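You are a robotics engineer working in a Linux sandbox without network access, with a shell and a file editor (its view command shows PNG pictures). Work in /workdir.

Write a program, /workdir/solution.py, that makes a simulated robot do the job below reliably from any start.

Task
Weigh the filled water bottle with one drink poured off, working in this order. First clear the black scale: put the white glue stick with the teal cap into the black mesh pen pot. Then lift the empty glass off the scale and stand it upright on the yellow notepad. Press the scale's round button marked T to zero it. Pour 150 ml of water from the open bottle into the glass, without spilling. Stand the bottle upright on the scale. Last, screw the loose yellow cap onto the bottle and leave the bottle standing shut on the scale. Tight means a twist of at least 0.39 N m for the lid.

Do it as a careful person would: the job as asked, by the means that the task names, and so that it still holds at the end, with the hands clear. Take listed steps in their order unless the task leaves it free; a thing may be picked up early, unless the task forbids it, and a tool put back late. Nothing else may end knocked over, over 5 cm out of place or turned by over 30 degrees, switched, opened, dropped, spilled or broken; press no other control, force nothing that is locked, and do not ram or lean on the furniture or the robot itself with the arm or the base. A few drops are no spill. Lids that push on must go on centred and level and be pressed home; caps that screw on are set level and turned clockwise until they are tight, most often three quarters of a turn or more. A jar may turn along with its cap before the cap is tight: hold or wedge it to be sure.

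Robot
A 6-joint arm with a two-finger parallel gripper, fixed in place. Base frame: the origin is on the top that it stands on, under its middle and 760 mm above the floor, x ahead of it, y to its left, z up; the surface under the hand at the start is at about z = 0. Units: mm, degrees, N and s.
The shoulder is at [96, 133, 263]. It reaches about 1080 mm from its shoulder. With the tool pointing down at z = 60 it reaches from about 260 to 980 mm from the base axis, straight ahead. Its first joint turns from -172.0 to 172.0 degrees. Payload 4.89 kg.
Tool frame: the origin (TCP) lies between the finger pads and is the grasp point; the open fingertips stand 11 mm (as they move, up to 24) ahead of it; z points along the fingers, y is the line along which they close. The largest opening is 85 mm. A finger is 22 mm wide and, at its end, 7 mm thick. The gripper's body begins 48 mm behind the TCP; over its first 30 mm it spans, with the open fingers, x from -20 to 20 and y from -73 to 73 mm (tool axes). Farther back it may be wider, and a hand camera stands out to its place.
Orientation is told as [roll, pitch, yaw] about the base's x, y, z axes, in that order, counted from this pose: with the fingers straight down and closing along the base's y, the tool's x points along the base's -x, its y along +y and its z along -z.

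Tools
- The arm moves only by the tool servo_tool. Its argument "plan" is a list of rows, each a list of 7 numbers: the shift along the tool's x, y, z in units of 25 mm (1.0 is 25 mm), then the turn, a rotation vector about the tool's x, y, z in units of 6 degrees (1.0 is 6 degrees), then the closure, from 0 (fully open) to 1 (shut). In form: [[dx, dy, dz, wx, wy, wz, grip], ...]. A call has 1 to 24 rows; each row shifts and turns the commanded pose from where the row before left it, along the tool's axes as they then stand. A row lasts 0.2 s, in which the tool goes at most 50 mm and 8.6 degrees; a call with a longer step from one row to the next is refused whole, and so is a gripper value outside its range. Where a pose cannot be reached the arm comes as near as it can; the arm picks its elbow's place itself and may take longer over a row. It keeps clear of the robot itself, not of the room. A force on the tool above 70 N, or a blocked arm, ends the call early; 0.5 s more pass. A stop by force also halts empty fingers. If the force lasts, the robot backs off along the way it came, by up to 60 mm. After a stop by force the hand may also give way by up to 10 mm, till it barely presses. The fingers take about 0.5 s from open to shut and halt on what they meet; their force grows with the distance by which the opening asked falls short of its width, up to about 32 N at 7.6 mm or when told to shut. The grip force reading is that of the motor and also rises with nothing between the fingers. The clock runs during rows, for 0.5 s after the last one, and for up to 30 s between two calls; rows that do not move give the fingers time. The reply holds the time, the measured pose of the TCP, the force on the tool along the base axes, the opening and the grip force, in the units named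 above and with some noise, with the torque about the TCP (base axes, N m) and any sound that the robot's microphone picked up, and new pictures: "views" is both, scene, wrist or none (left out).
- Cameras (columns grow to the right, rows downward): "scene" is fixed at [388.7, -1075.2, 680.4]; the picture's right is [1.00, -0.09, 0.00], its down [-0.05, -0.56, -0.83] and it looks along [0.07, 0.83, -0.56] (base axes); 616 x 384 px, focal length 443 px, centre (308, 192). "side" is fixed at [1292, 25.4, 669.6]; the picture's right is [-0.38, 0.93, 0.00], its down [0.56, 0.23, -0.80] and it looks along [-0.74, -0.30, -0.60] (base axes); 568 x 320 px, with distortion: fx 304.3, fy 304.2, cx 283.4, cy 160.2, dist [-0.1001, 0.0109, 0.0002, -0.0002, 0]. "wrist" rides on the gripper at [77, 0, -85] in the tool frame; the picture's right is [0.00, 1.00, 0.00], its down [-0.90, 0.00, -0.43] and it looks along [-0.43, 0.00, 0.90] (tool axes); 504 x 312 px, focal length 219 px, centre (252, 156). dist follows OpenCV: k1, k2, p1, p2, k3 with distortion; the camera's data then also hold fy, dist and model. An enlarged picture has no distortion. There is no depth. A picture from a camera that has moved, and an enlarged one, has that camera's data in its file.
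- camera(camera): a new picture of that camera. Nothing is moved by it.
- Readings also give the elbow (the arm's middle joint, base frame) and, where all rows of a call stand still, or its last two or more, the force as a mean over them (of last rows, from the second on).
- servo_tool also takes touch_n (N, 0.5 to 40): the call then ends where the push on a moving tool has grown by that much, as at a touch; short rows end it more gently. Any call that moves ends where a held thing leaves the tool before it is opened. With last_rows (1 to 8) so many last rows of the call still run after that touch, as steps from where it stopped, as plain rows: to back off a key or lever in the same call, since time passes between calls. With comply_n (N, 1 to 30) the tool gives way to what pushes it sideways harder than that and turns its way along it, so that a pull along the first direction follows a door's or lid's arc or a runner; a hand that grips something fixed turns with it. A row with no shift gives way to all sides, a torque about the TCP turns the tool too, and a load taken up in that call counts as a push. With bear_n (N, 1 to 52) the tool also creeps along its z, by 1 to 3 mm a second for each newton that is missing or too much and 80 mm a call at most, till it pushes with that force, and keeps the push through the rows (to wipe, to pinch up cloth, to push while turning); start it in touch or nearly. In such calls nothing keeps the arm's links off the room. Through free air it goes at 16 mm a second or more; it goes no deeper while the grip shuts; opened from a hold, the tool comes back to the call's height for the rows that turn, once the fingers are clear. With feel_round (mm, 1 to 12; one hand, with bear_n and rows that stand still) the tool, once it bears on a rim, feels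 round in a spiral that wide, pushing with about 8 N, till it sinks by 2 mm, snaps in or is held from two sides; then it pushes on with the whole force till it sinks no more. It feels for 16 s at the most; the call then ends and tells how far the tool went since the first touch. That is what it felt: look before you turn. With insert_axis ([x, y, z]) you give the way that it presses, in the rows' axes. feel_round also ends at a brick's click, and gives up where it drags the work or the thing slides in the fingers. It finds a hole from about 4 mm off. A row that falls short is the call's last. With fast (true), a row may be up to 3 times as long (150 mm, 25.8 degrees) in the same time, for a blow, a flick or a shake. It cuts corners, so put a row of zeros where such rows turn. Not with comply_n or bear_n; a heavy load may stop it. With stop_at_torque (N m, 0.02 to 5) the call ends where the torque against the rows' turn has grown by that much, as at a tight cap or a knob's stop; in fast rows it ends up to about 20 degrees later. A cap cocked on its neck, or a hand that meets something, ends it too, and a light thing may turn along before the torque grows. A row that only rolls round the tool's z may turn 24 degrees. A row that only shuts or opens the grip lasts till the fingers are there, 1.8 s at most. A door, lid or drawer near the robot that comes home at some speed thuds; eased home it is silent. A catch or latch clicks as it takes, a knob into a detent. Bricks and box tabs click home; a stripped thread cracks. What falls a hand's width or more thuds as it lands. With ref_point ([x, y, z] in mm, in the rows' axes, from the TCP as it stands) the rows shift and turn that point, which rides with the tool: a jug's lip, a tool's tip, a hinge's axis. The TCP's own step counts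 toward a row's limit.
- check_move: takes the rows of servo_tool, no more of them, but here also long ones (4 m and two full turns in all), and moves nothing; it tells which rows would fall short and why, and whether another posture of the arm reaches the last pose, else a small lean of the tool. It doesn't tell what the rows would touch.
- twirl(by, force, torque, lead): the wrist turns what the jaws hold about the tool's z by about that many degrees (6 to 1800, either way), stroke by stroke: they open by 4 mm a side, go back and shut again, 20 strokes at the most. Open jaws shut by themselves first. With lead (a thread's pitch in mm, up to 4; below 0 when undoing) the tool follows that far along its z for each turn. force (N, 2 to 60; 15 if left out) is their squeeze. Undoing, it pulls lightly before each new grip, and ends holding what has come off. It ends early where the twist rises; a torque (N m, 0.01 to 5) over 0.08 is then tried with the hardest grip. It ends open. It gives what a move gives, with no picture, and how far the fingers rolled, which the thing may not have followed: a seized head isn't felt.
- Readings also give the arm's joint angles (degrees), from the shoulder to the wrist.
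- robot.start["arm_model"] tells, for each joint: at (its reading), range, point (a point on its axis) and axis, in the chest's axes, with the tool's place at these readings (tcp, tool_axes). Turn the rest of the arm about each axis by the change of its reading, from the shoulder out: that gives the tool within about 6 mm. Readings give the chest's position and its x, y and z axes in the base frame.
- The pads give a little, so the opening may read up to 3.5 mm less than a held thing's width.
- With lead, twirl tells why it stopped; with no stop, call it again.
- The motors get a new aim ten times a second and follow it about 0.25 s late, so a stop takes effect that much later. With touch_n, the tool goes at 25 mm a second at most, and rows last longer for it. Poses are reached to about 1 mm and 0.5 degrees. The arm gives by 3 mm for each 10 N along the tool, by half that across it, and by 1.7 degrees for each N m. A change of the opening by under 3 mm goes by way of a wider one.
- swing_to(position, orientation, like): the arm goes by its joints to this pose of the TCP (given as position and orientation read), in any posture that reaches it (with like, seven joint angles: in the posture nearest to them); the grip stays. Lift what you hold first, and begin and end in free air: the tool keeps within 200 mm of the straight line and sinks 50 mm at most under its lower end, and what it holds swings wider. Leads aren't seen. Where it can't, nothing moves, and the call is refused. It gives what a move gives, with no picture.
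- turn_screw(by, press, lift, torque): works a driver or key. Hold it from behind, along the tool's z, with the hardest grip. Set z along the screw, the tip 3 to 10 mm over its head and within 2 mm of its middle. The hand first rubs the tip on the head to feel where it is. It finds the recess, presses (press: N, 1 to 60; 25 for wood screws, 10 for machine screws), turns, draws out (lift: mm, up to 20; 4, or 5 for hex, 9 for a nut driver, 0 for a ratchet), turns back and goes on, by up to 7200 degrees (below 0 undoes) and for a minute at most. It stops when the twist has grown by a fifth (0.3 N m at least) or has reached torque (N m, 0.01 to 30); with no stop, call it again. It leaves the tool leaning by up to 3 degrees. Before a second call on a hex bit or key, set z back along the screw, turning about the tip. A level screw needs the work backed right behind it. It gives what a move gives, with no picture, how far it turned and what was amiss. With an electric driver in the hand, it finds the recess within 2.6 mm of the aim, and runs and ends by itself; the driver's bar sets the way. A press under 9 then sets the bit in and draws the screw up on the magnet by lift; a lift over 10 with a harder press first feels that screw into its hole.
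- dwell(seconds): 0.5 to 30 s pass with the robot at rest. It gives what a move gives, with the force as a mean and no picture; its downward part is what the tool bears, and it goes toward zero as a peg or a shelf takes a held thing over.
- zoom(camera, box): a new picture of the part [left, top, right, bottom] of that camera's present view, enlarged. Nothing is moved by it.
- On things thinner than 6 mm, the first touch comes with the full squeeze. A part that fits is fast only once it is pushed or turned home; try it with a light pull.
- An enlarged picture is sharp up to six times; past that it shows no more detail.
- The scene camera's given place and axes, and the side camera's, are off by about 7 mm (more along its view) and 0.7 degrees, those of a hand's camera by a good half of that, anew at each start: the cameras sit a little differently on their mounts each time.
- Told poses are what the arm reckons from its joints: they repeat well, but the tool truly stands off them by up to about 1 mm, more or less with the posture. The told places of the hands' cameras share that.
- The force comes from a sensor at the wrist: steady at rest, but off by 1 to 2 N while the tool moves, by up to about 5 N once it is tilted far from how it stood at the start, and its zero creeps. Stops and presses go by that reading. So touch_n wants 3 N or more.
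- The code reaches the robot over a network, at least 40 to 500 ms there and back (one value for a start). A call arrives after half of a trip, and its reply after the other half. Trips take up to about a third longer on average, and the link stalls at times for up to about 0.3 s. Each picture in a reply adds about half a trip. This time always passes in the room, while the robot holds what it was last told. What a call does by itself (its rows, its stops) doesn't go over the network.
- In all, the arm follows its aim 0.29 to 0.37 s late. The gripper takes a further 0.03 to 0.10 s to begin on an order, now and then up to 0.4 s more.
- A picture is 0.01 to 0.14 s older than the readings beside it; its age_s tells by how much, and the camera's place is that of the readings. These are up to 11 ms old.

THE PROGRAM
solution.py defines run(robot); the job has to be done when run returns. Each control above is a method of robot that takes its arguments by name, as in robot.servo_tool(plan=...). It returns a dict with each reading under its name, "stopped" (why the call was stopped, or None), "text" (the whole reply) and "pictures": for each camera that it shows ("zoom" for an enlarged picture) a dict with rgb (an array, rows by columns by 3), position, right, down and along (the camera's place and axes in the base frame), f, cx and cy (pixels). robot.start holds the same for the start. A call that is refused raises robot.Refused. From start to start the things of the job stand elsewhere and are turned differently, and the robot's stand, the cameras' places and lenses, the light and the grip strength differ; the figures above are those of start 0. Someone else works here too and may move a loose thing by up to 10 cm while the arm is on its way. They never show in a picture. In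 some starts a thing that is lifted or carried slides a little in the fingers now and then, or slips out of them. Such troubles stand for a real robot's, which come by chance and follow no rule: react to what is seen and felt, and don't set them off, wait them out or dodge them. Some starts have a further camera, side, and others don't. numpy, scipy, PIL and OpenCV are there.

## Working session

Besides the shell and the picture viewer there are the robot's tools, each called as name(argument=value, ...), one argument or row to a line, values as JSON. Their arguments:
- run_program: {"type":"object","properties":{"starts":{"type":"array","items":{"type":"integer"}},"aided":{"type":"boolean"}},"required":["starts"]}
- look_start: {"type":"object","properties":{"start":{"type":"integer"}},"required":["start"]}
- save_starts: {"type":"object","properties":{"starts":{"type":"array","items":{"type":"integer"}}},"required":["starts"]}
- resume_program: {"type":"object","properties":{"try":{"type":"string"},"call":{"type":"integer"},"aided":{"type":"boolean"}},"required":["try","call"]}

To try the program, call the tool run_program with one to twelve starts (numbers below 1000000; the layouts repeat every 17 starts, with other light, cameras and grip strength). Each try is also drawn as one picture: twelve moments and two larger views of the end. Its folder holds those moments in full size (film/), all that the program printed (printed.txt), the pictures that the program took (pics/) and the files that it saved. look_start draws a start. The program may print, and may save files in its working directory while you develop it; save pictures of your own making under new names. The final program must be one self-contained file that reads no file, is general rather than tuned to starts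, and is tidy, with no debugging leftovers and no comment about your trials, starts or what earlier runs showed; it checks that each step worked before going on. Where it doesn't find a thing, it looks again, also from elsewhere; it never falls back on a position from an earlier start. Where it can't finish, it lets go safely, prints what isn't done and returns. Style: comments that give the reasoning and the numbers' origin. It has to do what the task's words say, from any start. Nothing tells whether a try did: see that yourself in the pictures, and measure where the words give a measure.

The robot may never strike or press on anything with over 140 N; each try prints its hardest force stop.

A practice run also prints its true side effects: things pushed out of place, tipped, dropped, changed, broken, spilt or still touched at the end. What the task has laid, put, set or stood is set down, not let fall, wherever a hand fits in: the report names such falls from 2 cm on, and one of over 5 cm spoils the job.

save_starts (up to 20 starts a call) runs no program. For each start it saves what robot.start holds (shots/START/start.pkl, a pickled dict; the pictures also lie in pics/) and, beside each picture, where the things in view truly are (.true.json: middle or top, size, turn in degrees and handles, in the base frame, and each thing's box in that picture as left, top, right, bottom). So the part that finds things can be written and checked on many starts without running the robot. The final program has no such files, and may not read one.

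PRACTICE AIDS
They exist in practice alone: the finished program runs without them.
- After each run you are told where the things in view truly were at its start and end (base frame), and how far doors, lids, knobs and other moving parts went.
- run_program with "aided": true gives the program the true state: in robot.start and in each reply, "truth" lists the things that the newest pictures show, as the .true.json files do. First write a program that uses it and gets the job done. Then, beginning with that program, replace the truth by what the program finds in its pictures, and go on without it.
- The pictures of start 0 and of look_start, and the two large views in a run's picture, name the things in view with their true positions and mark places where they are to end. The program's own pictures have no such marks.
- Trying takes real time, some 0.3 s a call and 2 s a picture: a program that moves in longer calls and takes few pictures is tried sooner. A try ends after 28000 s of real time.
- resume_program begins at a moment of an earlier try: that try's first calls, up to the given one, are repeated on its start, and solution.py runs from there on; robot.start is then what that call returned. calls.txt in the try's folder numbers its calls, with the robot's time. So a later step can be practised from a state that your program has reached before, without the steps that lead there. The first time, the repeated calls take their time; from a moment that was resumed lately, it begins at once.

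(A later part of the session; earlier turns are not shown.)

```bash
cd /workdir/dev; cat src/25_room.py src/27_paths.py src/28_ways.py
```

```text
class Room:
    """Where things stand, and how closely a planned path passes them."""

    # The robot's own column and the mast on its stand, as (x, y, radius, top), and the stand.
    FIXED = [(60, 0, 85, 330), (-81, -160, 45, 1500)]
    STAND_MIDDLE, STAND_HALF = np.array([15.0, -22.0, 50.0]), np.array([150.0, 170.0, 50.0])
    WINDOW = 250.0  # y of the window's grille, which the elbow nears when the arm folds back

    def __init__(self):
        self.feet = {}       # thing -> its foot
        self.turns = {}      # thing -> bearing of its shorter side, or of its top if it lies
        self.tilts = {}      # thing -> its tilt
        self.upset = set()   # things that may have fallen over
        self.spares = []     # places on the desk at which a thing can be taken up anew
        self.clutter = None  # search tree of points on everything else that stands up

    def on_scale(self, place, height):
        yaw = self.turns["scale"]
        return (at_height(self.feet["scale"], height)
                + place[0] * heading(yaw) + place[1] * heading(yaw + 90))

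    def cap_on_bottle(self):
        return self.feet["cap"][2] > BOTTLE_HEIGHT - CAP_HEIGHT

    def within(self, name, size, places):
        """Whether (x, y) places lie on the scale or the pad, given its size."""
        yaw = self.turns[name]
        local = (places - self.feet[name][:2]) @ turn(UP, yaw)[:2, :2]
        return (np.abs(local) <= np.divide(size, 2)).all(axis=-1)

    def ground(self, name, places, tilt):
        """The height at which a thing would rest at (x, y) places; NaN where another stands."""
        heights = np.zeros(len(places))
        if name in BULK:
            for base, size, height in (("scale", SCALE_SIZE, SCALE_HEIGHT),
                                       ("pad", PAD_SIZE, PAD_HEIGHT)):
                if base in self.feet:
                    heights[self.within(base, size, places)] = height
        if name == "glass" and "pot" in self.feet:  # their rims look alike
            heights[np.linalg.norm(places - self.feet["pot"][:2], axis=1) < POT_RADIUS] = np.nan
        if name == "cap" and "bottle" in self.feet:
            bottle = self.feet["bottle"]
            heights[np.linalg.norm(places - bottle[:2], axis=1) < 25] = (
                np.nan if tilt else bottle[2] + CAP_TOP - CAP_HEIGHT)
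        return heights

    def gaps(self, centres, radii, ignore):
        """Distance of each ball from the nearest obstacle above the desk."""
        box = np.abs(centres - self.STAND_MIDDLE) - self.STAND_HALF
        gap = np.linalg.norm(np.maximum(box, 0), axis=-1) + np.minimum(box.max(axis=-1), 0)
        gap = np.minimum(gap, self.WINDOW - centres[..., 1])
        standing = [(foot[0], foot[1], radius, foot[2] + height)
                    for name, foot in self.feet.items() if name not in ignore
                    for radius, height in BULK.get(name, ())]
        for x, y, radius, top in standing + self.FIXED:
            side = np.hypot(centres[..., 0] - x, centres[..., 1] - y) - radius
            over = centres[..., 2] - top
            gap = np.minimum(gap, np.hypot(np.maximum(side, 0), np.maximum(over, 0))
                             + np.minimum(np.maximum(side, over), 0))
        if self.clutter is not None:
            gap = np.minimum(gap, self.clutter.query(centres, distance_upper_bound=115)[0])
        return gap - radii

    def clearance(self, path, flipped, opening, load=(), ignore=()):
        """Least gap at each pose of a path in mm; minus infinity if the arm cannot follow it.

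        `load` holds balls round a carried thing. Only the links and the gripper's body are
        tested against the desk itself, since fingers and load are meant to go down to it.
        """
        joints = solve_joints(path, flipped)
        if joints is None:
            return np.array([-math.inf])
        carried = np.vstack([hand_balls(opening), np.reshape(load, (-1, 4))])
        centres, radii = arm_balls(joints, carried)
        gaps = np.min([self.gaps(centres[:, AT_ELBOW:], radii[AT_ELBOW:], ignore).min(axis=1),
                       (centres[:, :AT_FINGERS, 2] - radii[:AT_FINGERS]).min(axis=1),
                       3 * own_gap(centres, radii)], axis=0)  # known far better than the room
        if "scale" in self.feet:  # beside it, the fingertips would catch on its edge
            caught = self.within("scale", np.add(SCALE_SIZE, 18), centres[..., :2])
            gaps[(caught & (centres[..., 2] < SCALE_HEIGHT)).any(axis=1)] = -1
        return gaps


# --------------------------------------------------------------------------
# Planning
# --------------------------------------------------------------------------

AMPLE = 35.0  # a gap in mm beyond which more room is worth nothing
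TIGHT = 3.0   # the least gap that is driven at all; the balls are already generous

# How an upright thing is held: the tool's lean, the distance from the thing's top down to the
# grasp, how far that lies ahead of the TCP, a price in mm of clearance for awkward holds, the
# tool's roll and the wrist's posture. With an `end` of 180, a lying thing's foot counts as its top.
Hold = namedtuple("Hold", "lean depth ahead price camera_on_top flipped end",
                  defaults=(0, 0, 0, 0, False, False, 0))
# One stop of the hand: it looks from the first pose of the path `inward`, works at its last
# pose and leaves by `outward`. `key` tells the same visit again once the target is seen better.
# A load that is put down only to be taken up anew is left as `rest`: (foot, bearing, tilt).
Visit = namedtuple("Visit", "inward outward key rest", defaults=(None,))
# A kind of stop at the thing `target`. ways(room, hold, azimuth) lists its visits from one side;
# `opening` is the widest that the fingers are there.
Stage = namedtuple("Stage", "target ways opening")
# A thing to be carried: its holds, load(hold) giving balls round it, the width at which the
# fingers meet it, and its stages, of which the first takes it up.
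Errand = namedtuple("Errand", "name holds load width stages")


def joint_path(start, end):
    frames = arm_frames(np.linspace(start, end, int(np.abs(end - start).max() / 2) + 2))
    return frames["tcp"], frames["axes"]


def level_path(start, end, long_way):
    """Path that turns the tool about the vertical only, the wrist circling the robot's column."""
    ends = np.array([p - HAND * axes[:, 2] - SHOULDER for p, axes in (start, end)])
    swing = wrap(bearing(ends[1]) - bearing(ends[0]))
    spin = wrap(bearing((end[1] @ start[1].T)[:, 0]) - swing)
    spin += swing - (math.copysign(360, spin) if long_way else 0)
    share = np.linspace(0, 1, int(max(np.linalg.norm(ends[1] - ends[0]) / 12, abs(spin) / 2)) + 2)
    radius = np.interp(share, [0, 1], np.hypot(ends[:, 0], ends[:, 1]))
    angle = np.radians(bearing(ends[0]) + swing * share)
    centre = np.stack([radius * np.cos(angle), radius * np.sin(angle),
                       np.interp(share, [0, 1], ends[:, 2])], axis=1)
    axes = Rotation.from_rotvec(np.outer(share * spin, UP), degrees=True).as_matrix() @ start[1]
    return centre + SHOULDER + HAND * axes[:, :, 2], axes


def best_route(room, start, end, flipped, opening, load=(), ignore=()):
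    """The best of a few up, across and down routes: (clearance, path).

    A load goes as low as it can and the tool keeps its lean, so that the load stays upright.
    An empty hand, or one that has to turn its load over, prefers to pass above the bottle's height.
    """
    best, best_merit = (-math.inf, None), -math.inf
    level = len(load) > 0 and start[1][2] @ end[1][2] > 0.95
    for height in (0, 150, 200, 260, 320, 380, 440, 520) if level else (290, 380, 460, 540, 0):
        a, b = [(at_height(p, max(p[2], height)), axes) for p, axes in (start, end)]
        if level:
            crossings = [level_path(a, b, long_way) for long_way in (False, True)]
        else:
            joints = [solve_joints(pose, flipped) for pose in (a, b)]
            if joints[0] is None or joints[1] is None:
                continue
            crossings = [joint_path(joints[0][0], joints[1][0])]
        for crossing in crossings:
            path = chain(straight(start, a), crossing, straight(b, end))
            gaps = np.minimum(room.clearance(path, flipped, opening, load, ignore), AMPLE)
            # All routes share their ends, which may be the tightest places; so the mean counts too.
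            merit = gaps.min() + gaps.mean()
            if merit > best_merit + 3:  # a later route has to be worth it
                best, best_merit = (gaps.min(), path), merit
        if best[0] >= AMPLE:
            break
    return best


def visit_clearance(room, errand, stage, hold, visit):
    """The stage's own target and the carried thing are no obstacles: the visit is made for them."""
    ignore = (errand.name, stage.target)
    load = () if stage.target == errand.name else errand.load(hold)
    gap = room.clearance(visit.inward, hold.flipped, stage.opening, load, ignore).min()
    if gap < TIGHT:
        return gap
    return min(gap, room.clearance(visit.outward, hold.flipped, stage.opening, (), ignore).min())


def clear_visits(room, errand, stage, hold):
    """The ways to make one stop, from all round: [(score, joints at work, visit)]."""
    found = []
    for azimuth in range(-180, 180, 10):
        for visit in stage.ways(room, hold, azimuth):
            joints = solve_joints(visit.inward, hold.flipped)
            gap = -math.inf if joints is None else visit_clearance(room, errand, stage, hold, visit)
            if gap > TIGHT:
                # Among clear ways prefer a square wrist, far from its lock and its ends.
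                strain = 3 * abs(math.cos(math.radians(joints[-1, 4]))) + abs(joints[-1, 5]) / 90
                found.append((min(gap, AMPLE) - strain, joints[0], visit))
    return found


def rated(combination):
    """Visits in a row: (their worst score, a factor for the way between them, the visits).

    Turning the load needlessly takes time; half a turn of any joint costs 15 % of the score.
    """
    scores, joints, visits = zip(*combination)
    turning = np.abs(np.diff(joints, axis=0)).max(axis=1).sum()
    return 0.9 * min(scores) + 0.1 * sum(scores) / len(scores), 1 - turning / 1200, list(visits)


def plan_errand(room, errand, holds, first=0, start=None):
    """Choose a hold and a visit for each stage so that the worst gap is as wide as it can be.

    With the thing in the hand, it begins at stage `first` and pose `start`.
    Returns (errand, hold, visits), or None if there is no clear way.
    """
    best_score, best = -math.inf, None
    for hold in sorted(holds, key=lambda h: h.price):
        if best_score >= AMPLE - 6 - hold.price:
            break
        options, legs = [], {}
        for stage in errand.stages[first:]:
            options.append(clear_visits(room, errand, stage, hold) if all(options) else [])
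        ranked = sorted(map(rated, itertools.product(*options)), key=lambda r: -r[0] * r[1])
        for score, factor, visits in ranked[:60]:
            for index, visit in enumerate(visits):
                leave = pose_of(visits[index - 1].outward, -1) if index else start
                if leave is not None and score * factor - hold.price > best_score + 1:
                    leg = (index, visits[index - 1].key if index else None, visit.key)
                    if leg not in legs:
                        legs[leg] = best_route(room, leave, pose_of(visit.inward, 0), hold.flipped,
                                               errand.width, errand.load(hold), (errand.name,))[0]
                    score = min(score, legs[leg] if legs[leg] > TIGHT else -math.inf)
            if score * factor - hold.price > best_score + 1:
                best_score, best = score * factor - hold.price, (errand, hold, visits)
    return best


def hold_axes(hold, azimuth):
    return tool_axes(azimuth, hold.lean, hold.camera_on_top)


def grasp_at(top, hold, azimuth):
    """The tool's pose on an upright thing whose top is at `top`."""
    axes = hold_axes(hold, azimuth)
    return top - hold.depth * UP - hold.ahead * axes[:, 2], axes


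def upright_load(hold, balls):
    """Balls round an upright thing, given as (depth below its top, radius), in tool axes."""
    position, axes = grasp_at(0, hold, 0)
    return np.array([[*(axes.T @ (-depth * UP - position)), radius] for depth, radius in balls])


def backed_off(pose, by):
    """The pose drawn back along the fingers, which keeps what was between them in view."""
    return shifted(pose, -by * pose[1][:, 2])


def tumbled(pose, about, azimuth):
    """The pose turned about a point by the quarter turn that lays an upright thing to `azimuth`."""
    quarter = turn(heading(azimuth + 90), 90)
    return about + quarter @ (pose[0] - about), quarter @ pose[1]


def can_reach(room, name, grasp, opening):
    """Whether a thing that is put down for this grasp can be taken up again with room to spare."""
    path = through(backed_off(grasp, 100), grasp, shifted(grasp, (SIZES[name][1] + 50) * UP))
    return room.clearance(path, False, opening, (), (name,)).min() > 2 * TIGHT


def lying_grasp(name, foot, top_bearing, hold):
    """A lying thing is held as if it stood, so that it can be set down upright."""
    radius, length = SIZES[name]
    middle, azimuth = foot + radius * UP, top_bearing + hold.end
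    return tumbled(grasp_at(middle + length / 2 * UP, hold, azimuth), middle, azimuth)


def lying_errands(standing, holds, opening):
    """Errands for a thing that has fallen over: straight to its place, or else onto the pad.

    The first needs a grasp near one end, which may be out of reach or blocked. For the second
    any grasp will do, and it lays the thing so that the first can be done from there.
    """
    name, length = standing.name, SIZES[standing.name][1]

    def take(lift):
        def ways(room, hold, key):
            if key == 0:
                grasp = lying_grasp(name, room.feet[name], room.turns[name], hold)
                yield Visit(straight(backed_off(grasp, 85), grasp),
                            straight(grasp, shifted(grasp, lift * UP)), key)
        return Stage(name, ways, opening)

    def lay(room, hold, azimuth):
        foot = at_height(room.feet["pad"], PAD_HEIGHT)
        if can_reach(room, name, lying_grasp(name, foot, azimuth, holds[0]), opening):
            down = lying_grasp(name, foot, azimuth, hold)
            yield Visit(straight(shifted(down, 45 * UP), down),
                        straight(down, backed_off(down, 70)), azimuth, (foot, azimuth, 90))

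    across = [holds[0]._replace(lean=lean, depth=share * length, price=(90 - lean) / 6,
                                camera_on_top=on_top, end=end)
              for lean in (90, 70, 50) for share in (0.5, 0.3, 0.7)
              for on_top in (False, True) for end in (0, 180)]
    return [standing._replace(holds=holds, stages=[take(length + 50), standing.stages[1]]),
            standing._replace(holds=across, stages=[take(45), Stage("pad", lay, opening)])]


# ---- the glue stick ----

# A far pot is reached only with a leaning hand. The more it leans, the nearer to its top the
# stick must be held, or the fingers would meet the pot's rim before the stick is down.
STICK_GRASPS = ((0, 10), (15, 10), (30, 10), (45, 4), (55, 2), (63, 2))
# The fingertips stand 23 mm ahead of the TCP here. They pass a standing stick's axis by 12 mm,
# a lying one's by 3 mm, which keeps their corners off the desk.
STICK_HOLDS = [Hold(lean, depth, 11.5, lean / 6 + (2 if on_top == (lean < 40) else 0), on_top)
               for lean, depth in STICK_GRASPS for on_top in (False, True)]
LYING_STICK_HOLDS = [  # it may go in either way up, but is better seen with its cap on top
    Hold(lean, depth, 20.0, abs(lean - 45) / 6 + 4 * on_top + end / 30, on_top, end=end)
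    for lean, depth in STICK_GRASPS[2:] for on_top in (False, True) for end in (0, 180)]


def stick_load(hold):
    return upright_load(hold, [(depth, 15) for depth in (12, 36, 60, 84)])


def take_stick(room, hold, azimuth):
    grasp = grasp_at(room.feet["stick"] + STICK_HEIGHT * UP, hold, azimuth)
    look = backed_off(grasp, 80 / math.cos(math.radians(hold.lean)) ** 0.5)
    yield Visit(straight(look, grasp), straight(grasp, shifted(grasp, 35 * UP)), azimuth)


def put_stick(room, hold, azimuth):
    # With a far pot, 8 mm off its middle towards the robot gains reach and still fits.
    nearer = 8 * heading(azimuth) if hold.lean > 40 else 0
    down = grasp_at(room.feet["pot"] + (POT_FLOOR + STICK_HEIGHT) * UP - nearer, hold, azimuth)
    over = shifted(down, (POT_HEIGHT + 35) * UP)
    # From straight above, a leaning hand would have the pot outside its camera's view.
    look = shifted(over, -130 * math.tan(math.radians(min(hold.lean, 55))) * heading(azimuth))
    yield Visit(through(look, over, down), straight(down, shifted(down, 70 * UP)), azimuth)


STICK = Errand("stick", STICK_HOLDS, stick_load, 2 * STICK_RADIUS,
               [Stage("stick", take_stick, 52.0), Stage("pot", put_stick, 36.0)])

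# ---- the glass ----

GLASS_HOLDS = [Hold(lean, 14.0, price=lean / 6) for lean in (0, 15, 28, 40)]
LYING_GLASS_HOLDS = [Hold(lean, 14.0, price=4 * on_top, camera_on_top=on_top)
                     for lean in (30, 45, 60) for on_top in (False, True)]


def glass_load(hold):
    return upright_load(hold, [(20, 44), (60, 44)])


def take_glass(room, hold, azimuth):
    grasp = grasp_at(room.feet["glass"] + GLASS_HEIGHT * UP, hold, azimuth)
    yield Visit(straight(backed_off(grasp, 85), grasp),
                straight(grasp, shifted(grasp, 30 * UP)), azimuth)


def put_glass(room, hold, azimuth):
    down = grasp_at(room.feet["pad"] + (PAD_HEIGHT + GLASS_HEIGHT) * UP, hold, azimuth)
    over = shifted(down, 45 * UP)
    look = shifted(over, 30 * UP - 100 * math.tan(math.radians(hold.lean)) * heading(azimuth))
    yield Visit(through(look, over, down), straight(down, backed_off(down, 85)), azimuth)


GLASS = Errand("glass", GLASS_HOLDS, glass_load, 2 * GLASS_RADIUS,
               [Stage("glass", take_glass, 85.0), Stage("pad", put_glass, 85.0)])

# ---- the scale's button ----


def press_button(room, hold, azimuth):
    touch = (room.on_scale(BUTTON, BUTTON_HEIGHT + fingertip(0)), hold_axes(hold, azimuth))
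    over = shifted(touch, 90 * UP)
    yield Visit(straight(over, touch), straight(touch, over), azimuth)


TARE = Errand("scale", [Hold()], lambda hold: (), 0.0, [Stage("scale", press_button, 0.0)])

# ---- the bottle ----

# Held from the side on its label, a little above its centre of mass. A hand that dips by 10 to
# 20 degrees keeps the wrist over the things on the desk; with more, the palm would touch.
BOTTLE_HOLDS = [Hold(lean, 95.0, 0, price + (0 if flipped else 2), True, flipped)
                for lean, price in ((70, 0), (80, 3)) for flipped in (True, False)]
# Tipped to POUR_TILT degrees, the bottle has lost DRINK of its 400 ml. The stream dies away
# slowly, so tipping it a second time gives DRIBBLE ml more, and FLOW ml for each further degree.
POUR_TILT, STEEPEST_POUR = 85.45, 89.0
DRINK, DRIBBLE, FLOW = 150.0, 7.0, 20.0
BOTTLE_LIFT = 70.0  # it still clears the scale after sliding down to its neck


def bottle_load(hold):
    return upright_load(hold, [(13, 18), (41, 25), (73, 34), (113, 34), (153, 34), (188, 36)])


def beside_bottle(foot, hold, azimuth):
    """Paths to the grasp of a standing bottle: the empty hand's, and down with the bottle."""
    grasp = grasp_at(foot + BOTTLE_HEIGHT * UP, hold, azimuth)
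    before = shifted(backed_off(grasp, 85), 20 * UP)
    return (through(shifted(before, 110 * UP), before, grasp),
            straight(shifted(grasp, BOTTLE_LIFT * UP), grasp))


def take_bottle(room, hold, azimuth):
    empty, loaded = beside_bottle(room.feet["bottle"], hold, azimuth)
    yield Visit(empty, backwards(loaded), azimuth)


def put_bottle(room, hold, azimuth):
    empty, loaded = beside_bottle(room.on_scale(PAN, SCALE_HEIGHT), hold, azimuth)
    yield Visit(loaded, backwards(empty), azimuth)


def put_bottle_aside(room, hold, azimuth):
    for index, place in enumerate(room.spares):
        if apart(place, room.feet["bottle"]) > 40:
            empty, loaded = beside_bottle(place, hold, azimuth)
            yield Visit(loaded, backwards(empty), (azimuth, index), (place, 0, 0))


def pour_path(glass, toward, axes, lip, tilts):
    """Poses that tip the bottle towards `toward`, its lip as low over the glass as is safe.

    `lip` is the way from the TCP to the middle of the mouth while the bottle is upright. The
    lip ends 12 mm short of the glass's middle, since the stream leaps forward. The bottle's
    outline stays 14 mm from the rim and 45 mm over the desk, and it starts beside the glass.
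    """
    ahead, tilts = heading(toward), np.asarray(tilts, float)
    sin, cos = np.sin(np.radians(tilts))[:, None], np.cos(np.radians(tilts))[:, None]
    short = 12 + 70 * np.clip(1 - tilts[:, None] / 65, 0, 1) ** 1.5
    height = np.linspace(0, BOTTLE_HEIGHT, 72)
    along, out = height - BOTTLE_HEIGHT, np.interp(height, *BOTTLE_OUTLINE.T) - LIP_RADIUS
    outside = np.maximum(short - along * sin - out * cos - GLASS_RADIUS, 0)
    floor = np.where(outside < 14, glass[2] + GLASS_HEIGHT
                     + np.sqrt(np.maximum(14 ** 2 - outside ** 2, 0)), 45.0)
    lowest = (floor - along * cos + out * sin).max(axis=1)
    edge = at_height(glass, 0) - short * ahead + np.outer(lowest, UP)
    tipped = Rotation.from_rotvec(np.outer(tilts, np.cross(UP, ahead)), degrees=True).as_matrix()
    return edge - tipped @ (lip + LIP_RADIUS * ahead), tipped @ axes


def tilt_range(start, end):
    return np.linspace(start, end, int(abs(end - start) / 2.5) + 2)


def pour_out(room, hold, azimuth):
    # Tipping to either side puts one finger under the bottle, so it cannot pivot in the grip.
    for side in (-90, 90):
        path = pour_path(room.feet["glass"], azimuth + side, hold_axes(hold, azimuth),
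                         hold.depth * UP, tilt_range(0, STEEPEST_POUR))
        beside = pose_of(path, 0)
        # From `beside`, or with a flatter hand, a finger hides the glass.
        look = (beside[0] + 20 * UP - 90 * heading(azimuth) - 35 * heading(azimuth + side),
                tool_axes(azimuth, min(hold.lean, 70), hold.camera_on_top))
        yield Visit(chain(straight(look, beside), path), straight(beside, look), (azimuth, side))


BOTTLE = Errand("bottle", BOTTLE_HOLDS, bottle_load, 60.0, [
    Stage("bottle", take_bottle, 85.0), Stage("glass", pour_out, 60.0),
    Stage("scale", put_bottle, 85.0)])
BOTTLE_ASIDE = BOTTLE._replace(
    stages=[BOTTLE.stages[0], Stage("spare place", put_bottle_aside, 85.0)])

# ---- the cap ----

CAP_GRIP = 25.5  # the TCP's height over the cap's foot: the fingertips end 3 mm above that foot
CAP_SEAT = BOTTLE_HEIGHT - 6.3  # where the cap's foot rests on the thread before it is turned
CAP_ROOM = 320.0  # degrees of wrist 3 kept free; the thread takes about three quarters of a turn


def cap_load(hold):
    return np.array([[0, 0, CAP_GRIP - CAP_HEIGHT / 2, CAP_RADIUS + 1]])


def take_cap(room, hold, azimuth):
    grasp = (room.feet["cap"] + CAP_GRIP * UP, hold_axes(hold, azimuth))
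    yield Visit(straight(shifted(grasp, 110 * UP), grasp),
                straight(grasp, shifted(grasp, 40 * UP)), azimuth)


def put_cap(room, hold, azimuth):
    seat = (room.feet["bottle"] + (CAP_SEAT + CAP_GRIP) * UP, hold_axes(hold, azimuth))
    joints = solve_joints(seat, False)
    if joints is not None and joints[0, 5] + CAP_ROOM < JOINT_HIGH[5]:
        over = shifted(seat, 70 * UP)
        yield Visit(straight(over, seat), straight(seat, over), azimuth)


def slanted_grasp(foot, tilt, hold, azimuth):
    """A grasp of the cap that leaves it a quarter turn's room: (the cap's middle, the pose).

    The cap sits near a corner of the pads, the one that is lowest while the cap lies flat. The
    fingertips then stay 2 mm off the desk both before and after the turn.
    """
    middle, axes = foot + middle_height("cap", tilt) * UP, hold_axes(hold, azimuth)
    return middle, (middle + axes @ [-6.4 if tilt == 90 else 6.4, 0, -hold.ahead], axes)


def take_fallen_cap(room, hold, azimuth):
    tilt = room.tilts["cap"]
    if tilt != 90 or azimuth == 0:  # on its edge, only its closed side leads straight to upright
        _, grasp = slanted_grasp(room.feet["cap"], tilt, hold,
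                                 room.turns["cap"] + 180 - hold.end if tilt == 90 else azimuth)
        yield Visit(straight(backed_off(grasp, 100), grasp),
                    straight(grasp, backed_off(grasp, 55)), azimuth)


def put_fallen_cap(room, hold, azimuth):
    """Down on a spare place, after a quarter turn towards upright if it needs one."""
    tilt = room.tilts["cap"]
    after = {0: 0, 90: hold.end, 180: 90}[tilt]
    for index, place in enumerate(room.spares):
        if after and not can_reach(room, "cap", slanted_grasp(place, after, hold, azimuth)[1], 46):
            continue
        middle, down = slanted_grasp(place, tilt, hold, azimuth)
        before = shifted(down, 40 * UP)
        rise = middle_height("cap", after) - middle_height("cap", tilt)
        down = shifted(tumbled(down, middle, azimuth), rise * UP) if tilt else down
        yield Visit(through(before, shifted(down, 40 * UP), down),
                    straight(down, backed_off(down, 70)), (azimuth, index),
                    (place, azimuth + 180, after))


CAP = Errand("cap", [Hold()], cap_load, 2 * CAP_RADIUS,
             [Stage("cap", take_cap, 52.0), Stage("bottle", put_cap, 52.0)])
FALLEN_CAP = CAP._replace(
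    holds=[Hold(45, 0, 20.4, end / 6, camera_on_top=True, end=end) for end in (0, 180)],
    stages=[Stage("cap", take_fallen_cap, 46.0), Stage("spare place", put_fallen_cap, 42.0)])

# For each thing the errands to try, in this order, while it stands and once it has fallen over.
# The bottle may be so near the robot that no grasp there will also do for pouring, and an upright
# cap too close to the bottle for a hand straight above it.
ERRANDS = {"stick": ([STICK], lying_errands(STICK, LYING_STICK_HOLDS, 40.0)),
           "glass": ([GLASS], lying_errands(GLASS, LYING_GLASS_HOLDS, 85.0)),
           "scale": ([TARE], []),
           "bottle": ([BOTTLE, BOTTLE_ASIDE], []),
           "cap": ([CAP, FALLEN_CAP], [FALLEN_CAP])}
```

```bash
cd /workdir/dev; cat src/50_porter.py src/60_job.py
```

```text
# --------------------------------------------------------------------------
# Getting about, taking things up and setting them down
# --------------------------------------------------------------------------

# Joint sets between which the wrist is flipped: high over the desk, with the hand level.
TURN_OVER = {False: np.array([-60.0, -5, 100, 0, 25, 0]),
             True: np.array([-60.0, -5, 100, 0, -25, 0])}
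# How far before the grasp the last look is taken: the fingertips are then just clear of the thing.
LAST_LOOK = {"stick": 40.0, "glass": 35.0, "bottle": 55.0, "cap": 35.0}


def short_of_end(path, margin):
    """A path that ends in a straight line, without its last `margin` mm."""
    far = np.linalg.norm(path[0] - path[0][-1], axis=1)
    last = int(np.argmax(far <= margin))
    end = path[0][-1] + (path[0][last - 1] - path[0][-1]) * margin / far[last - 1]
    return chain((path[0][:last], path[1][:last]), ([end], [path[1][-1]]))


class Porter:
    """Moves the hand through the room, looking before each stop and feeling for each touch."""

    def __init__(self, robot):
        self.arm, self.room = Arm(robot), Room()
        self.eye = Eye(self.arm, self.room)
        self.wanted = list(SHAPES)      # the things that the job has to keep track of
        self.errand = self.hold = None  # what is being carried, and how
        self.visits = []                # the planned stops that are still to come
        self.origin = None              # the key of the visit at which the load was taken up

    @property
    def load(self):
        return self.errand.load(self.hold) if self.arm.holding else ()

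    # ---- getting about ----

    def drive(self, path, **options):
        """Go straight to the start of a path and along it."""
        stopped = self.arm.follow(chain(straight(self.arm.pose, pose_of(path, 0)), path), **options)
        if stopped:
            raise Trouble(f"the arm was stopped: {stopped}")

    def travel(self, pose, flipped=False):
        """Go to a pose by a clear route, with or without a load."""
        arm = self.arm
        if flipped != arm.flipped:
            here, there = (arm_frames(TURN_OVER[f]) for f in (arm.flipped, flipped))
            self.travel((here["tcp"][0], here["axes"][0]), arm.flipped)
            arm.swing((there["tcp"][0], there["axes"][0]), TURN_OVER[flipped])
        hand = (flipped, arm.width, self.load, (self.errand.name,) if arm.holding else ())
        gap, path = best_route(self.room, arm.pose, pose, *hand)
        # From a place that is already tight, any route will do that gets no tighter.
        if path is None or gap < min(0, self.room.clearance(arm.pose, *hand)[0] - 2):
            raise Trouble("there is no clear route for the arm")
        self.drive(path, speed=150 if arm.holding else 220, spin=25 if arm.holding else 38)

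    def feel_down(self, pose, beyond=8.0, touch=3.5):
        """Go down to `pose` until something is touched; returns how far above it that was.

        The arm stops a third of a second late, so the last 8 mm are taken slowly.
        """
        arm = self.arm
        for height, speed in ((8, 20), (-beyond, 8)):
            if arm.move(shifted(pose, height * UP), speed=speed, touch_n=touch):
                return arm.pose[0][2] - pose[0][2]
        return -math.inf

    # ---- looking round ----

    def views_along(self, row):
        views = []
        for pose in row:
            self.travel(pose)
            views.append(self.eye.shoot())
        return views

    def look_round(self):
        """Find all wanted things afresh. The first time also learns the camera and the clutter."""
        eye, room = self.eye, self.room
        self.arm.set_opening(OPEN)
        fresh = room.clutter is None
        rows = [self.views_along(row)
                for row in DESK_ROWS[:1] + (OUTWARD_ROWS if fresh else []) + DESK_ROWS[1:]]
        if eye.wood is None:
            eye.calibrate(rows[0])
        rows = [[eye.prepared(view) for view in row] for row in rows]
        if fresh:
            eye.find_all(rows[0] + rows[-1], LANDMARKS)
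            eye.level(rows[0], rows[-1])
        elif "stick" in self.wanted and eye.stick_in_pot(rows[0] + rows[-1]):
            self.wanted.remove("stick")
        missing = eye.find_all(rows[0] + rows[-1], self.wanted)
        for view in rows[0] + rows[-1]:
            view.maps.clear()  # they take much memory
        if missing:
            views = [eye.prepared(view) for row in OTHER_ROWS for view in self.views_along(row)]
            missing = eye.find_all(views, missing)
        if missing:
            raise Lost(f"not to be found: {', '.join(missing)}")
        if fresh:
            places = np.linspace(at_height(room.feet["cap"], 0), room.feet["scale"], 8)[:4]
            room.spares = places[~room.within("pad", np.add(PAD_SIZE, 70), places[:, :2])]
            room.clutter = cKDTree(clutter_points(
                [[eye.prepared(view) for view in row] for row in rows], room))

    def moved(self, name):
        """Look at a thing from here and note its place; returns how far that changed."""
        room = self.room
        foot, tilt = room.feet[name], room.tilts[name]
        # The glass in the hand hides little, the other loads all that lies behind them.
        self.eye.check(name, self.load if self.arm.holding and self.errand.name != "glass" else ())
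        return apart(foot, room.feet[name]) if room.tilts[name] == tilt else math.inf

    # ---- errands ----

    def aimed(self, index, key):
        """The visit known by `key` of the errand's stage, aimed at where its target was seen."""
        ways = self.errand.stages[index].ways(self.room, self.hold, np.ravel(key)[0])
        return next(visit for visit in ways if visit.key == key)

    def plan(self, name, index):
        """Plan the rest of the errand in hand, or a whole one that suits how the thing rests."""
        arm, room = self.arm, self.room
        if arm.holding:
            plans = [plan_errand(room, self.errand, [self.hold], index, arm.pose)]
        else:
            plans = (plan_errand(room, errand, errand.holds)
                     for errand in ERRANDS[name][room.tilts[name] != 0])
        plan = next(filter(None, plans), None)
        if plan is None:
            raise Trouble(f"there is no clear way to handle the {name}")
        self.errand, self.hold, self.visits = plan

    def arrive(self, name, index, look=True):
        """Go to where a stage begins and look at its target; returns the visit to be made."""
        for _ in range(4):
            if index == 0 or not self.visits:
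                self.plan(name, index)
            stage = self.errand.stages[index]
            if index == 0:
                self.arm.set_opening(stage.opening)
            self.travel(pose_of(self.visits[0].inward, 0), self.hold.flipped)
            if not look or self.moved(stage.target) < 12:
                return self.aimed(index, self.visits.pop(0).key)
            self.visits = []  # it has been moved, so another side may now be the clear one
        raise Lost(f"the {stage.target} does not stay where it is seen")

    def grasp(self, name):
        arm, visit = self.arm, self.arrive(name, 0)
        self.drive(short_of_end(visit.inward, LAST_LOOK[name]), speed=100)
        if self.moved(name) > 8:
            raise Lost(f"the {name} was moved while the hand came near")
        visit = self.aimed(0, visit.key)
        grasp = pose_of(visit.inward, -1)
        arm.move(pose_of(short_of_end(visit.inward, LAST_LOOK[name] - 3), -1), speed=25)
        if arm.move(grasp, speed=25, touch_n=5):
            if math.dist(arm.pose[0], grasp[0]) > 14:
                raise Trouble(f"the fingers met something on their way to the {name}")
            arm.move(backed_off(arm.pose, 4), speed=25)  # it lies on something, a little higher
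            visit = visit._replace(outward=shifted(visit.outward, arm.pose[0] - grasp[0]))
        if abs(arm.set_opening(0) - self.errand.width) > 5:
            raise Trouble(f"the fingers did not close on the {name}")
        if name in ("stick", "cap"):  # about 14 N; the full squeeze would fling them if they slid
            arm.set_opening(arm.width - 2.5)
        arm.holding, self.origin = True, visit.key
        self.room.upset.discard(name)
        self.drive(visit.outward, speed=50, spin=25)

    def take(self, name):
        """Take a thing so that it can go to its place. That may need several grasps."""
        room = self.room
        for _ in range(5):
            self.grasp(name)
            if self.visits[0].rest is None:
                return
            visit = self.arrive(name, 1, look=False)
            self.set_down(visit)
            room.upset.add(name)
            room.feet[name], room.turns[name], room.tilts[name] = visit.rest
        raise Trouble(f"the {name} does not come to lie so that it can be taken")

    def let_go(self, opening):
        self.arm.holding = False
        self.arm.set_opening(opening)

    def set_down(self, visit, slack=22.0, beyond=8.0):
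        """Lower the load until it rests, let go and leave. It may hang `slack` mm lower by now."""
        name, stage = self.errand.name, self.errand.stages[-1]
        above = short_of_end(visit.inward, slack + 8)
        self.drive(above, speed=80, spin=25)
        height = self.feel_down(pose_of(visit.inward, -1), beyond)
        if not -beyond < height < slack:
            self.drive(straight(self.arm.pose, pose_of(above, -1)))
            raise Trouble(f"the {name} did not come to rest on the {stage.target}")
        self.let_go(stage.opening)
        self.drive(shifted(visit.outward, max(height, 0) * UP), speed=60)

    def free_hand(self):
        """After trouble: put any load back where it came from, open the fingers and back off."""
        arm, room = self.arm, self.room
        if self.errand is None:
            return
        name = self.errand.name
        if arm.holding:
            if name == "bottle" and room.feet[name][1] < room.feet["scale"][1]:
                room.feet[name] = room.feet[name] + (0, 15, 0)  # in from the desk's edge
            with contextlib.suppress(Dropped):
                lift = self.aimed(0, self.origin).outward
                self.travel(pose_of(lift, -1), arm.flipped)
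                self.feel_down(pose_of(lift, 0), beyond=25)
        if name in FALLEN and name in self.wanted:  # it is now somewhere under the hand
            room.upset.add(name)
            room.feet[name], room.turns[name] = at_height(arm.pose[0], 0), None
        self.let_go(self.errand.stages[0].opening)
        path = straight(arm.pose, backed_off(arm.pose, 90))
        gaps = room.clearance(path, arm.flipped, arm.width, (), (name,))
        if gaps.min() > min(0, gaps[0] - 2):
            arm.follow(path, speed=60)
        self.errand = None


# --------------------------------------------------------------------------
# The job
# --------------------------------------------------------------------------

ATTEMPTS = 10
DRY_TILT = 68.0  # no water runs yet
FIRM_DEPTH = 82.0  # held nearer to its top, the bottle has its sloping shoulder between the pads
PRESSING = 15.5  # the opening at which both fingertips stand well within the cap's top
# The scale's top holds the bottle with 7 N mm for each newton on it, and the arm stops at 70 N.
PRESS, TWIST = 64.0, 0.41  # the twist is the task's 0.39 N m and a margin for the sensor's noise


class Job(Porter):
    """The steps. Each can be begun again after trouble, and checks its own result."""

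    def stow_stick(self):
        if "stick" in self.wanted:
            self.take("stick")
            self.set_down(self.arrive("stick", 1))
            if not self.eye.stick_in_pot([self.eye.prepared(self.eye.shoot())]):
                raise Lost("the stick is not to be seen in the pot")
            self.wanted.remove("stick")
        del self.room.feet["stick"]

    def move_glass(self):
        room = self.room
        self.take("glass")
        self.set_down(self.arrive("glass", 1))
        room.feet["glass"], room.tilts["glass"] = at_height(room.feet["pad"], PAD_HEIGHT), 0
        if self.moved("glass") > 15:
            raise Trouble("the glass does not stand in the middle of the pad")

    def zero_scale(self):
        visit = self.arrive("scale", 0)
        self.drive(short_of_end(visit.inward, 8), speed=100)
        # The button's travel is 2 mm and it clicks at about 3 N; the rest is the arm's give.
        self.arm.move(shifted(pose_of(visit.inward, -1), -7 * UP), speed=8, touch_n=6)
        clicked = "click" in self.arm.reading["text"]
        self.drive(straight(self.arm.pose, pose_of(visit.outward, -1)), speed=80)
        if not clicked:
            raise Trouble("the scale's button did not click")

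    def check_hold(self, least_depth=FIRM_DEPTH):
        """Allow for the bottle having slid or swung in the fingers."""
        if self.arm.width > 56:
            seen = self.eye.bottle_in_hand(self.hold)
        else:  # the pads are on its tapering top, where the opening tells the depth
            seen = self.hold._replace(depth=np.interp(self.arm.width, (25, 56), (21, 64)))
        if abs(seen.depth - self.hold.depth) > 5 or abs(seen.lean - self.hold.lean) > 3.5:
            self.hold, self.visits = seen, []
        if seen.depth < least_depth:
            raise Trouble("the bottle has slid down and has to be taken anew")

    def tip_out(self, key, aim):
        """Tip the bottle over the glass to `aim` degrees, let it run out, and right it again."""
        arm, azimuth, toward = self.arm, key[0], sum(key)

        def tilt():
            axis = arm.pose[1] @ hold_axes(self.hold, 0).T @ UP
            return math.degrees(math.atan2(axis @ heading(toward), axis[2]))

        def tip(end, spin):
            self.drive(pour_path(self.room.feet["glass"], toward, hold_axes(self.hold, azimuth),
                                 self.hold.depth * UP, tilt_range(max(tilt(), 0), end)),
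                       speed=80, spin=spin)

        self.check_hold()
        try:
            tip(DRY_TILT - 5, 20)
            self.check_hold()
            tip(DRY_TILT, 20)
            tip(aim - 1, 3)
            # The arm misses by up to half a degree, so the last degree is crept up on.
            for _ in range(4):
                arm.call("dwell", seconds=1)
                if tilt() > aim - 0.1:
                    break
                tip(0.3 * tilt() + 0.7 * aim, 2)
            arm.call("dwell", seconds=8)
        finally:
            tip(0, 20)
        self.drive(self.aimed(1, key).outward, speed=80)

    def pour(self):
        """The tilt decides how much stays in the bottle, so pouring anew does little harm.

        A bottle that sits askew in the fingers gives too little; it is then tipped farther.
        """
        self.take("bottle")
        self.check_hold()
        key, aim = self.arrive("bottle", 1).key, POUR_TILT
        for _ in range(4):
            self.tip_out(key, aim)
            short = DRINK - DRIBBLE - self.eye.water_in_glass(self.load)
            if short < 0:
                return
            aim = min(aim + short / FLOW, STEEPEST_POUR)
        raise Trouble("there is too little water in the glass")

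    def stand_bottle(self):
        feet = self.room.feet
        if not self.arm.holding:
            if apart(feet["bottle"], self.room.on_scale(PAN, 0)) < 30:
                return
            self.take("bottle")
            self.visits = []
        key = self.arrive("bottle", 2, look=False).key  # it hides the scale from the camera
        self.check_hold(least_depth=0)
        self.set_down(self.aimed(2, key), beyond=20)
        feet["bottle"] = self.room.on_scale(PAN, SCALE_HEIGHT)
        if self.moved("bottle") > 30:
            raise Trouble("the bottle does not stand in the middle of the scale")

    def screw_cap(self):
        """Set the cap on the neck and run it down the thread, bearing on it lightly."""
        arm = self.arm
        self.take("cap")
        visit = self.arrive("cap", 1)
        seat = pose_of(visit.inward, -1)

        def spin(sense):  # 288 degrees
            for _ in range(3):
                arm.call("servo_tool", plan=[[0, 0, 0, 0, 0, sense, 1]] * 16, bear_n=10)

        self.drive(short_of_end(visit.inward, 20), speed=60)
        height = self.feel_down(seat)
        arm.set_opening(0)
        if height > 3:  # on the neck's rim, not over it
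            arm.call("servo_tool", plan=[[0, 0, 0, 0, 0, 0, 1]] * 5, bear_n=10, feel_round=4)
        spin(1)
        if not -7 < arm.pose[0][2] - seat[0][2] < 2:  # the thread takes it down by 3 mm
            spin(-1)
            self.drive(straight(arm.pose, pose_of(visit.outward, -1)), speed=60)
            raise Trouble("the cap did not go down over the neck")
        self.let_go(52)
        feet = self.room.feet
        feet["bottle"] = at_height(arm.pose[0], feet["bottle"][2])
        feet["cap"] = feet["bottle"] + (CAP_TOP - CAP_HEIGHT) * UP
        self.drive(straight(arm.pose, shifted(arm.pose, 50 * UP)), speed=60)

    def bear_down(self, zero, touched):
        """Press with PRESS, neither leaning nor pushing to the side, which would rock the bottle.

        Returns False if the fingertips begin to slide off: in place, they give by only 1 mm.
        """
        arm = self.arm
        felt = arm.force() - zero
        for _ in range(12):
            if touched[2] - arm.pose[0][2] > 3:
                return False
            lean = np.degrees(np.cross(arm.pose[1][:, 2], -UP))
            if (abs(felt[2] - PRESS) < 1.5 and math.hypot(felt[0], felt[1]) < 1.8
                    and np.linalg.norm(lean) < 0.5):
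                break
            # Arm, fingers and bottle together give by about 0.5 mm for each newton.
            arm.nudge(np.clip(0.42 * (felt - PRESS * UP), (-2, -2, -7), (2, 2, 7)), lean, rest=3)
            felt = arm.reading["mean force"] - zero
        return True

    def press_and_turn(self, top):
        """One go at turning the cap by its top; returns whether the twist was read twice."""
        arm = self.arm
        arm.move(shifted(top, 12 * UP), speed=40)
        zero, twist_zero = arm.force(), arm.reading["moment"][2]
        on_top, touched, enough = abs(self.feel_down(top)) < 4, arm.pose[0], 0
        for _ in range(10):
            if not on_top or enough == 2 or not self.bear_down(zero, touched):
                break
            arm.nudge(0 * UP, -6 * UP)
            enough += arm.reading["moment"][2] - twist_zero >= TWIST
        # The first lift mostly takes back the arm's give, and ends as the load falls away.
        for _ in range(2):
            arm.move(shifted(arm.pose, 35 * UP), speed=40)
        return enough == 2

    def tighten_cap(self):
        """With one hand, only the scale's friction can hold the bottle against the twist.

        So the fingertips press on the cap's top and turn it. Each go begins with a look, since the
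        bottle wanders, and the last look shows that it still stands with the cap on.
        """
        arm, room, tight = self.arm, self.room, False

        def top(azimuth):
            return (room.feet["cap"] + (CAP_HEIGHT + fingertip(PRESSING)) * UP,
                    tool_axes(bearing(room.feet["cap"] - SHOULDER) + azimuth, 0))

        for azimuth in (90, 0) * 4:
            self.travel(shifted(top(azimuth), 30 * UP))
            arm.set_opening(PRESSING)
            self.moved("cap")
            if not room.cap_on_bottle():
                raise Lost("the cap is not on the bottle")
            room.feet["bottle"] = at_height(room.feet["cap"], room.feet["bottle"][2])
            if tight:
                self.drive(straight(arm.pose, shifted(arm.pose, 100 * UP)), speed=100)
                return
            tight = self.press_and_turn(top(azimuth))
        raise Trouble("the cap did not reach its twist")

    def close_bottle(self):
        if not self.room.cap_on_bottle():
            self.screw_cap()
        self.errand = None
        self.tighten_cap()

    def attempt(self, step):
        """Do a step; after trouble free the hand, look round and begin it again."""
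        for attempt in range(ATTEMPTS):
            try:
                if attempt:
                    self.free_hand()
                if attempt or self.room.clutter is None:
                    self.look_round()
                step()
                return True
            except Trouble as trouble:
                print("Trouble:", trouble)
        return False


def run(robot):
    job = Job(robot)
    steps = [("the glue stick into the pen pot", job.stow_stick),
             ("the glass onto the notepad", job.move_glass),
             ("zeroing the scale", job.zero_scale),
             ("pouring 150 ml", job.pour),
             ("the bottle onto the scale", job.stand_bottle),
             ("screwing the cap tight", job.close_bottle)]
    while steps and job.attempt(steps[0][1]):
        del steps[0]
    if steps:
        try:
            job.free_hand()
        except Trouble as trouble:
            print("Trouble:", trouble)
        print("Not done:", "; ".join(words for words, _ in steps))
    else:
        print("All done.")
```

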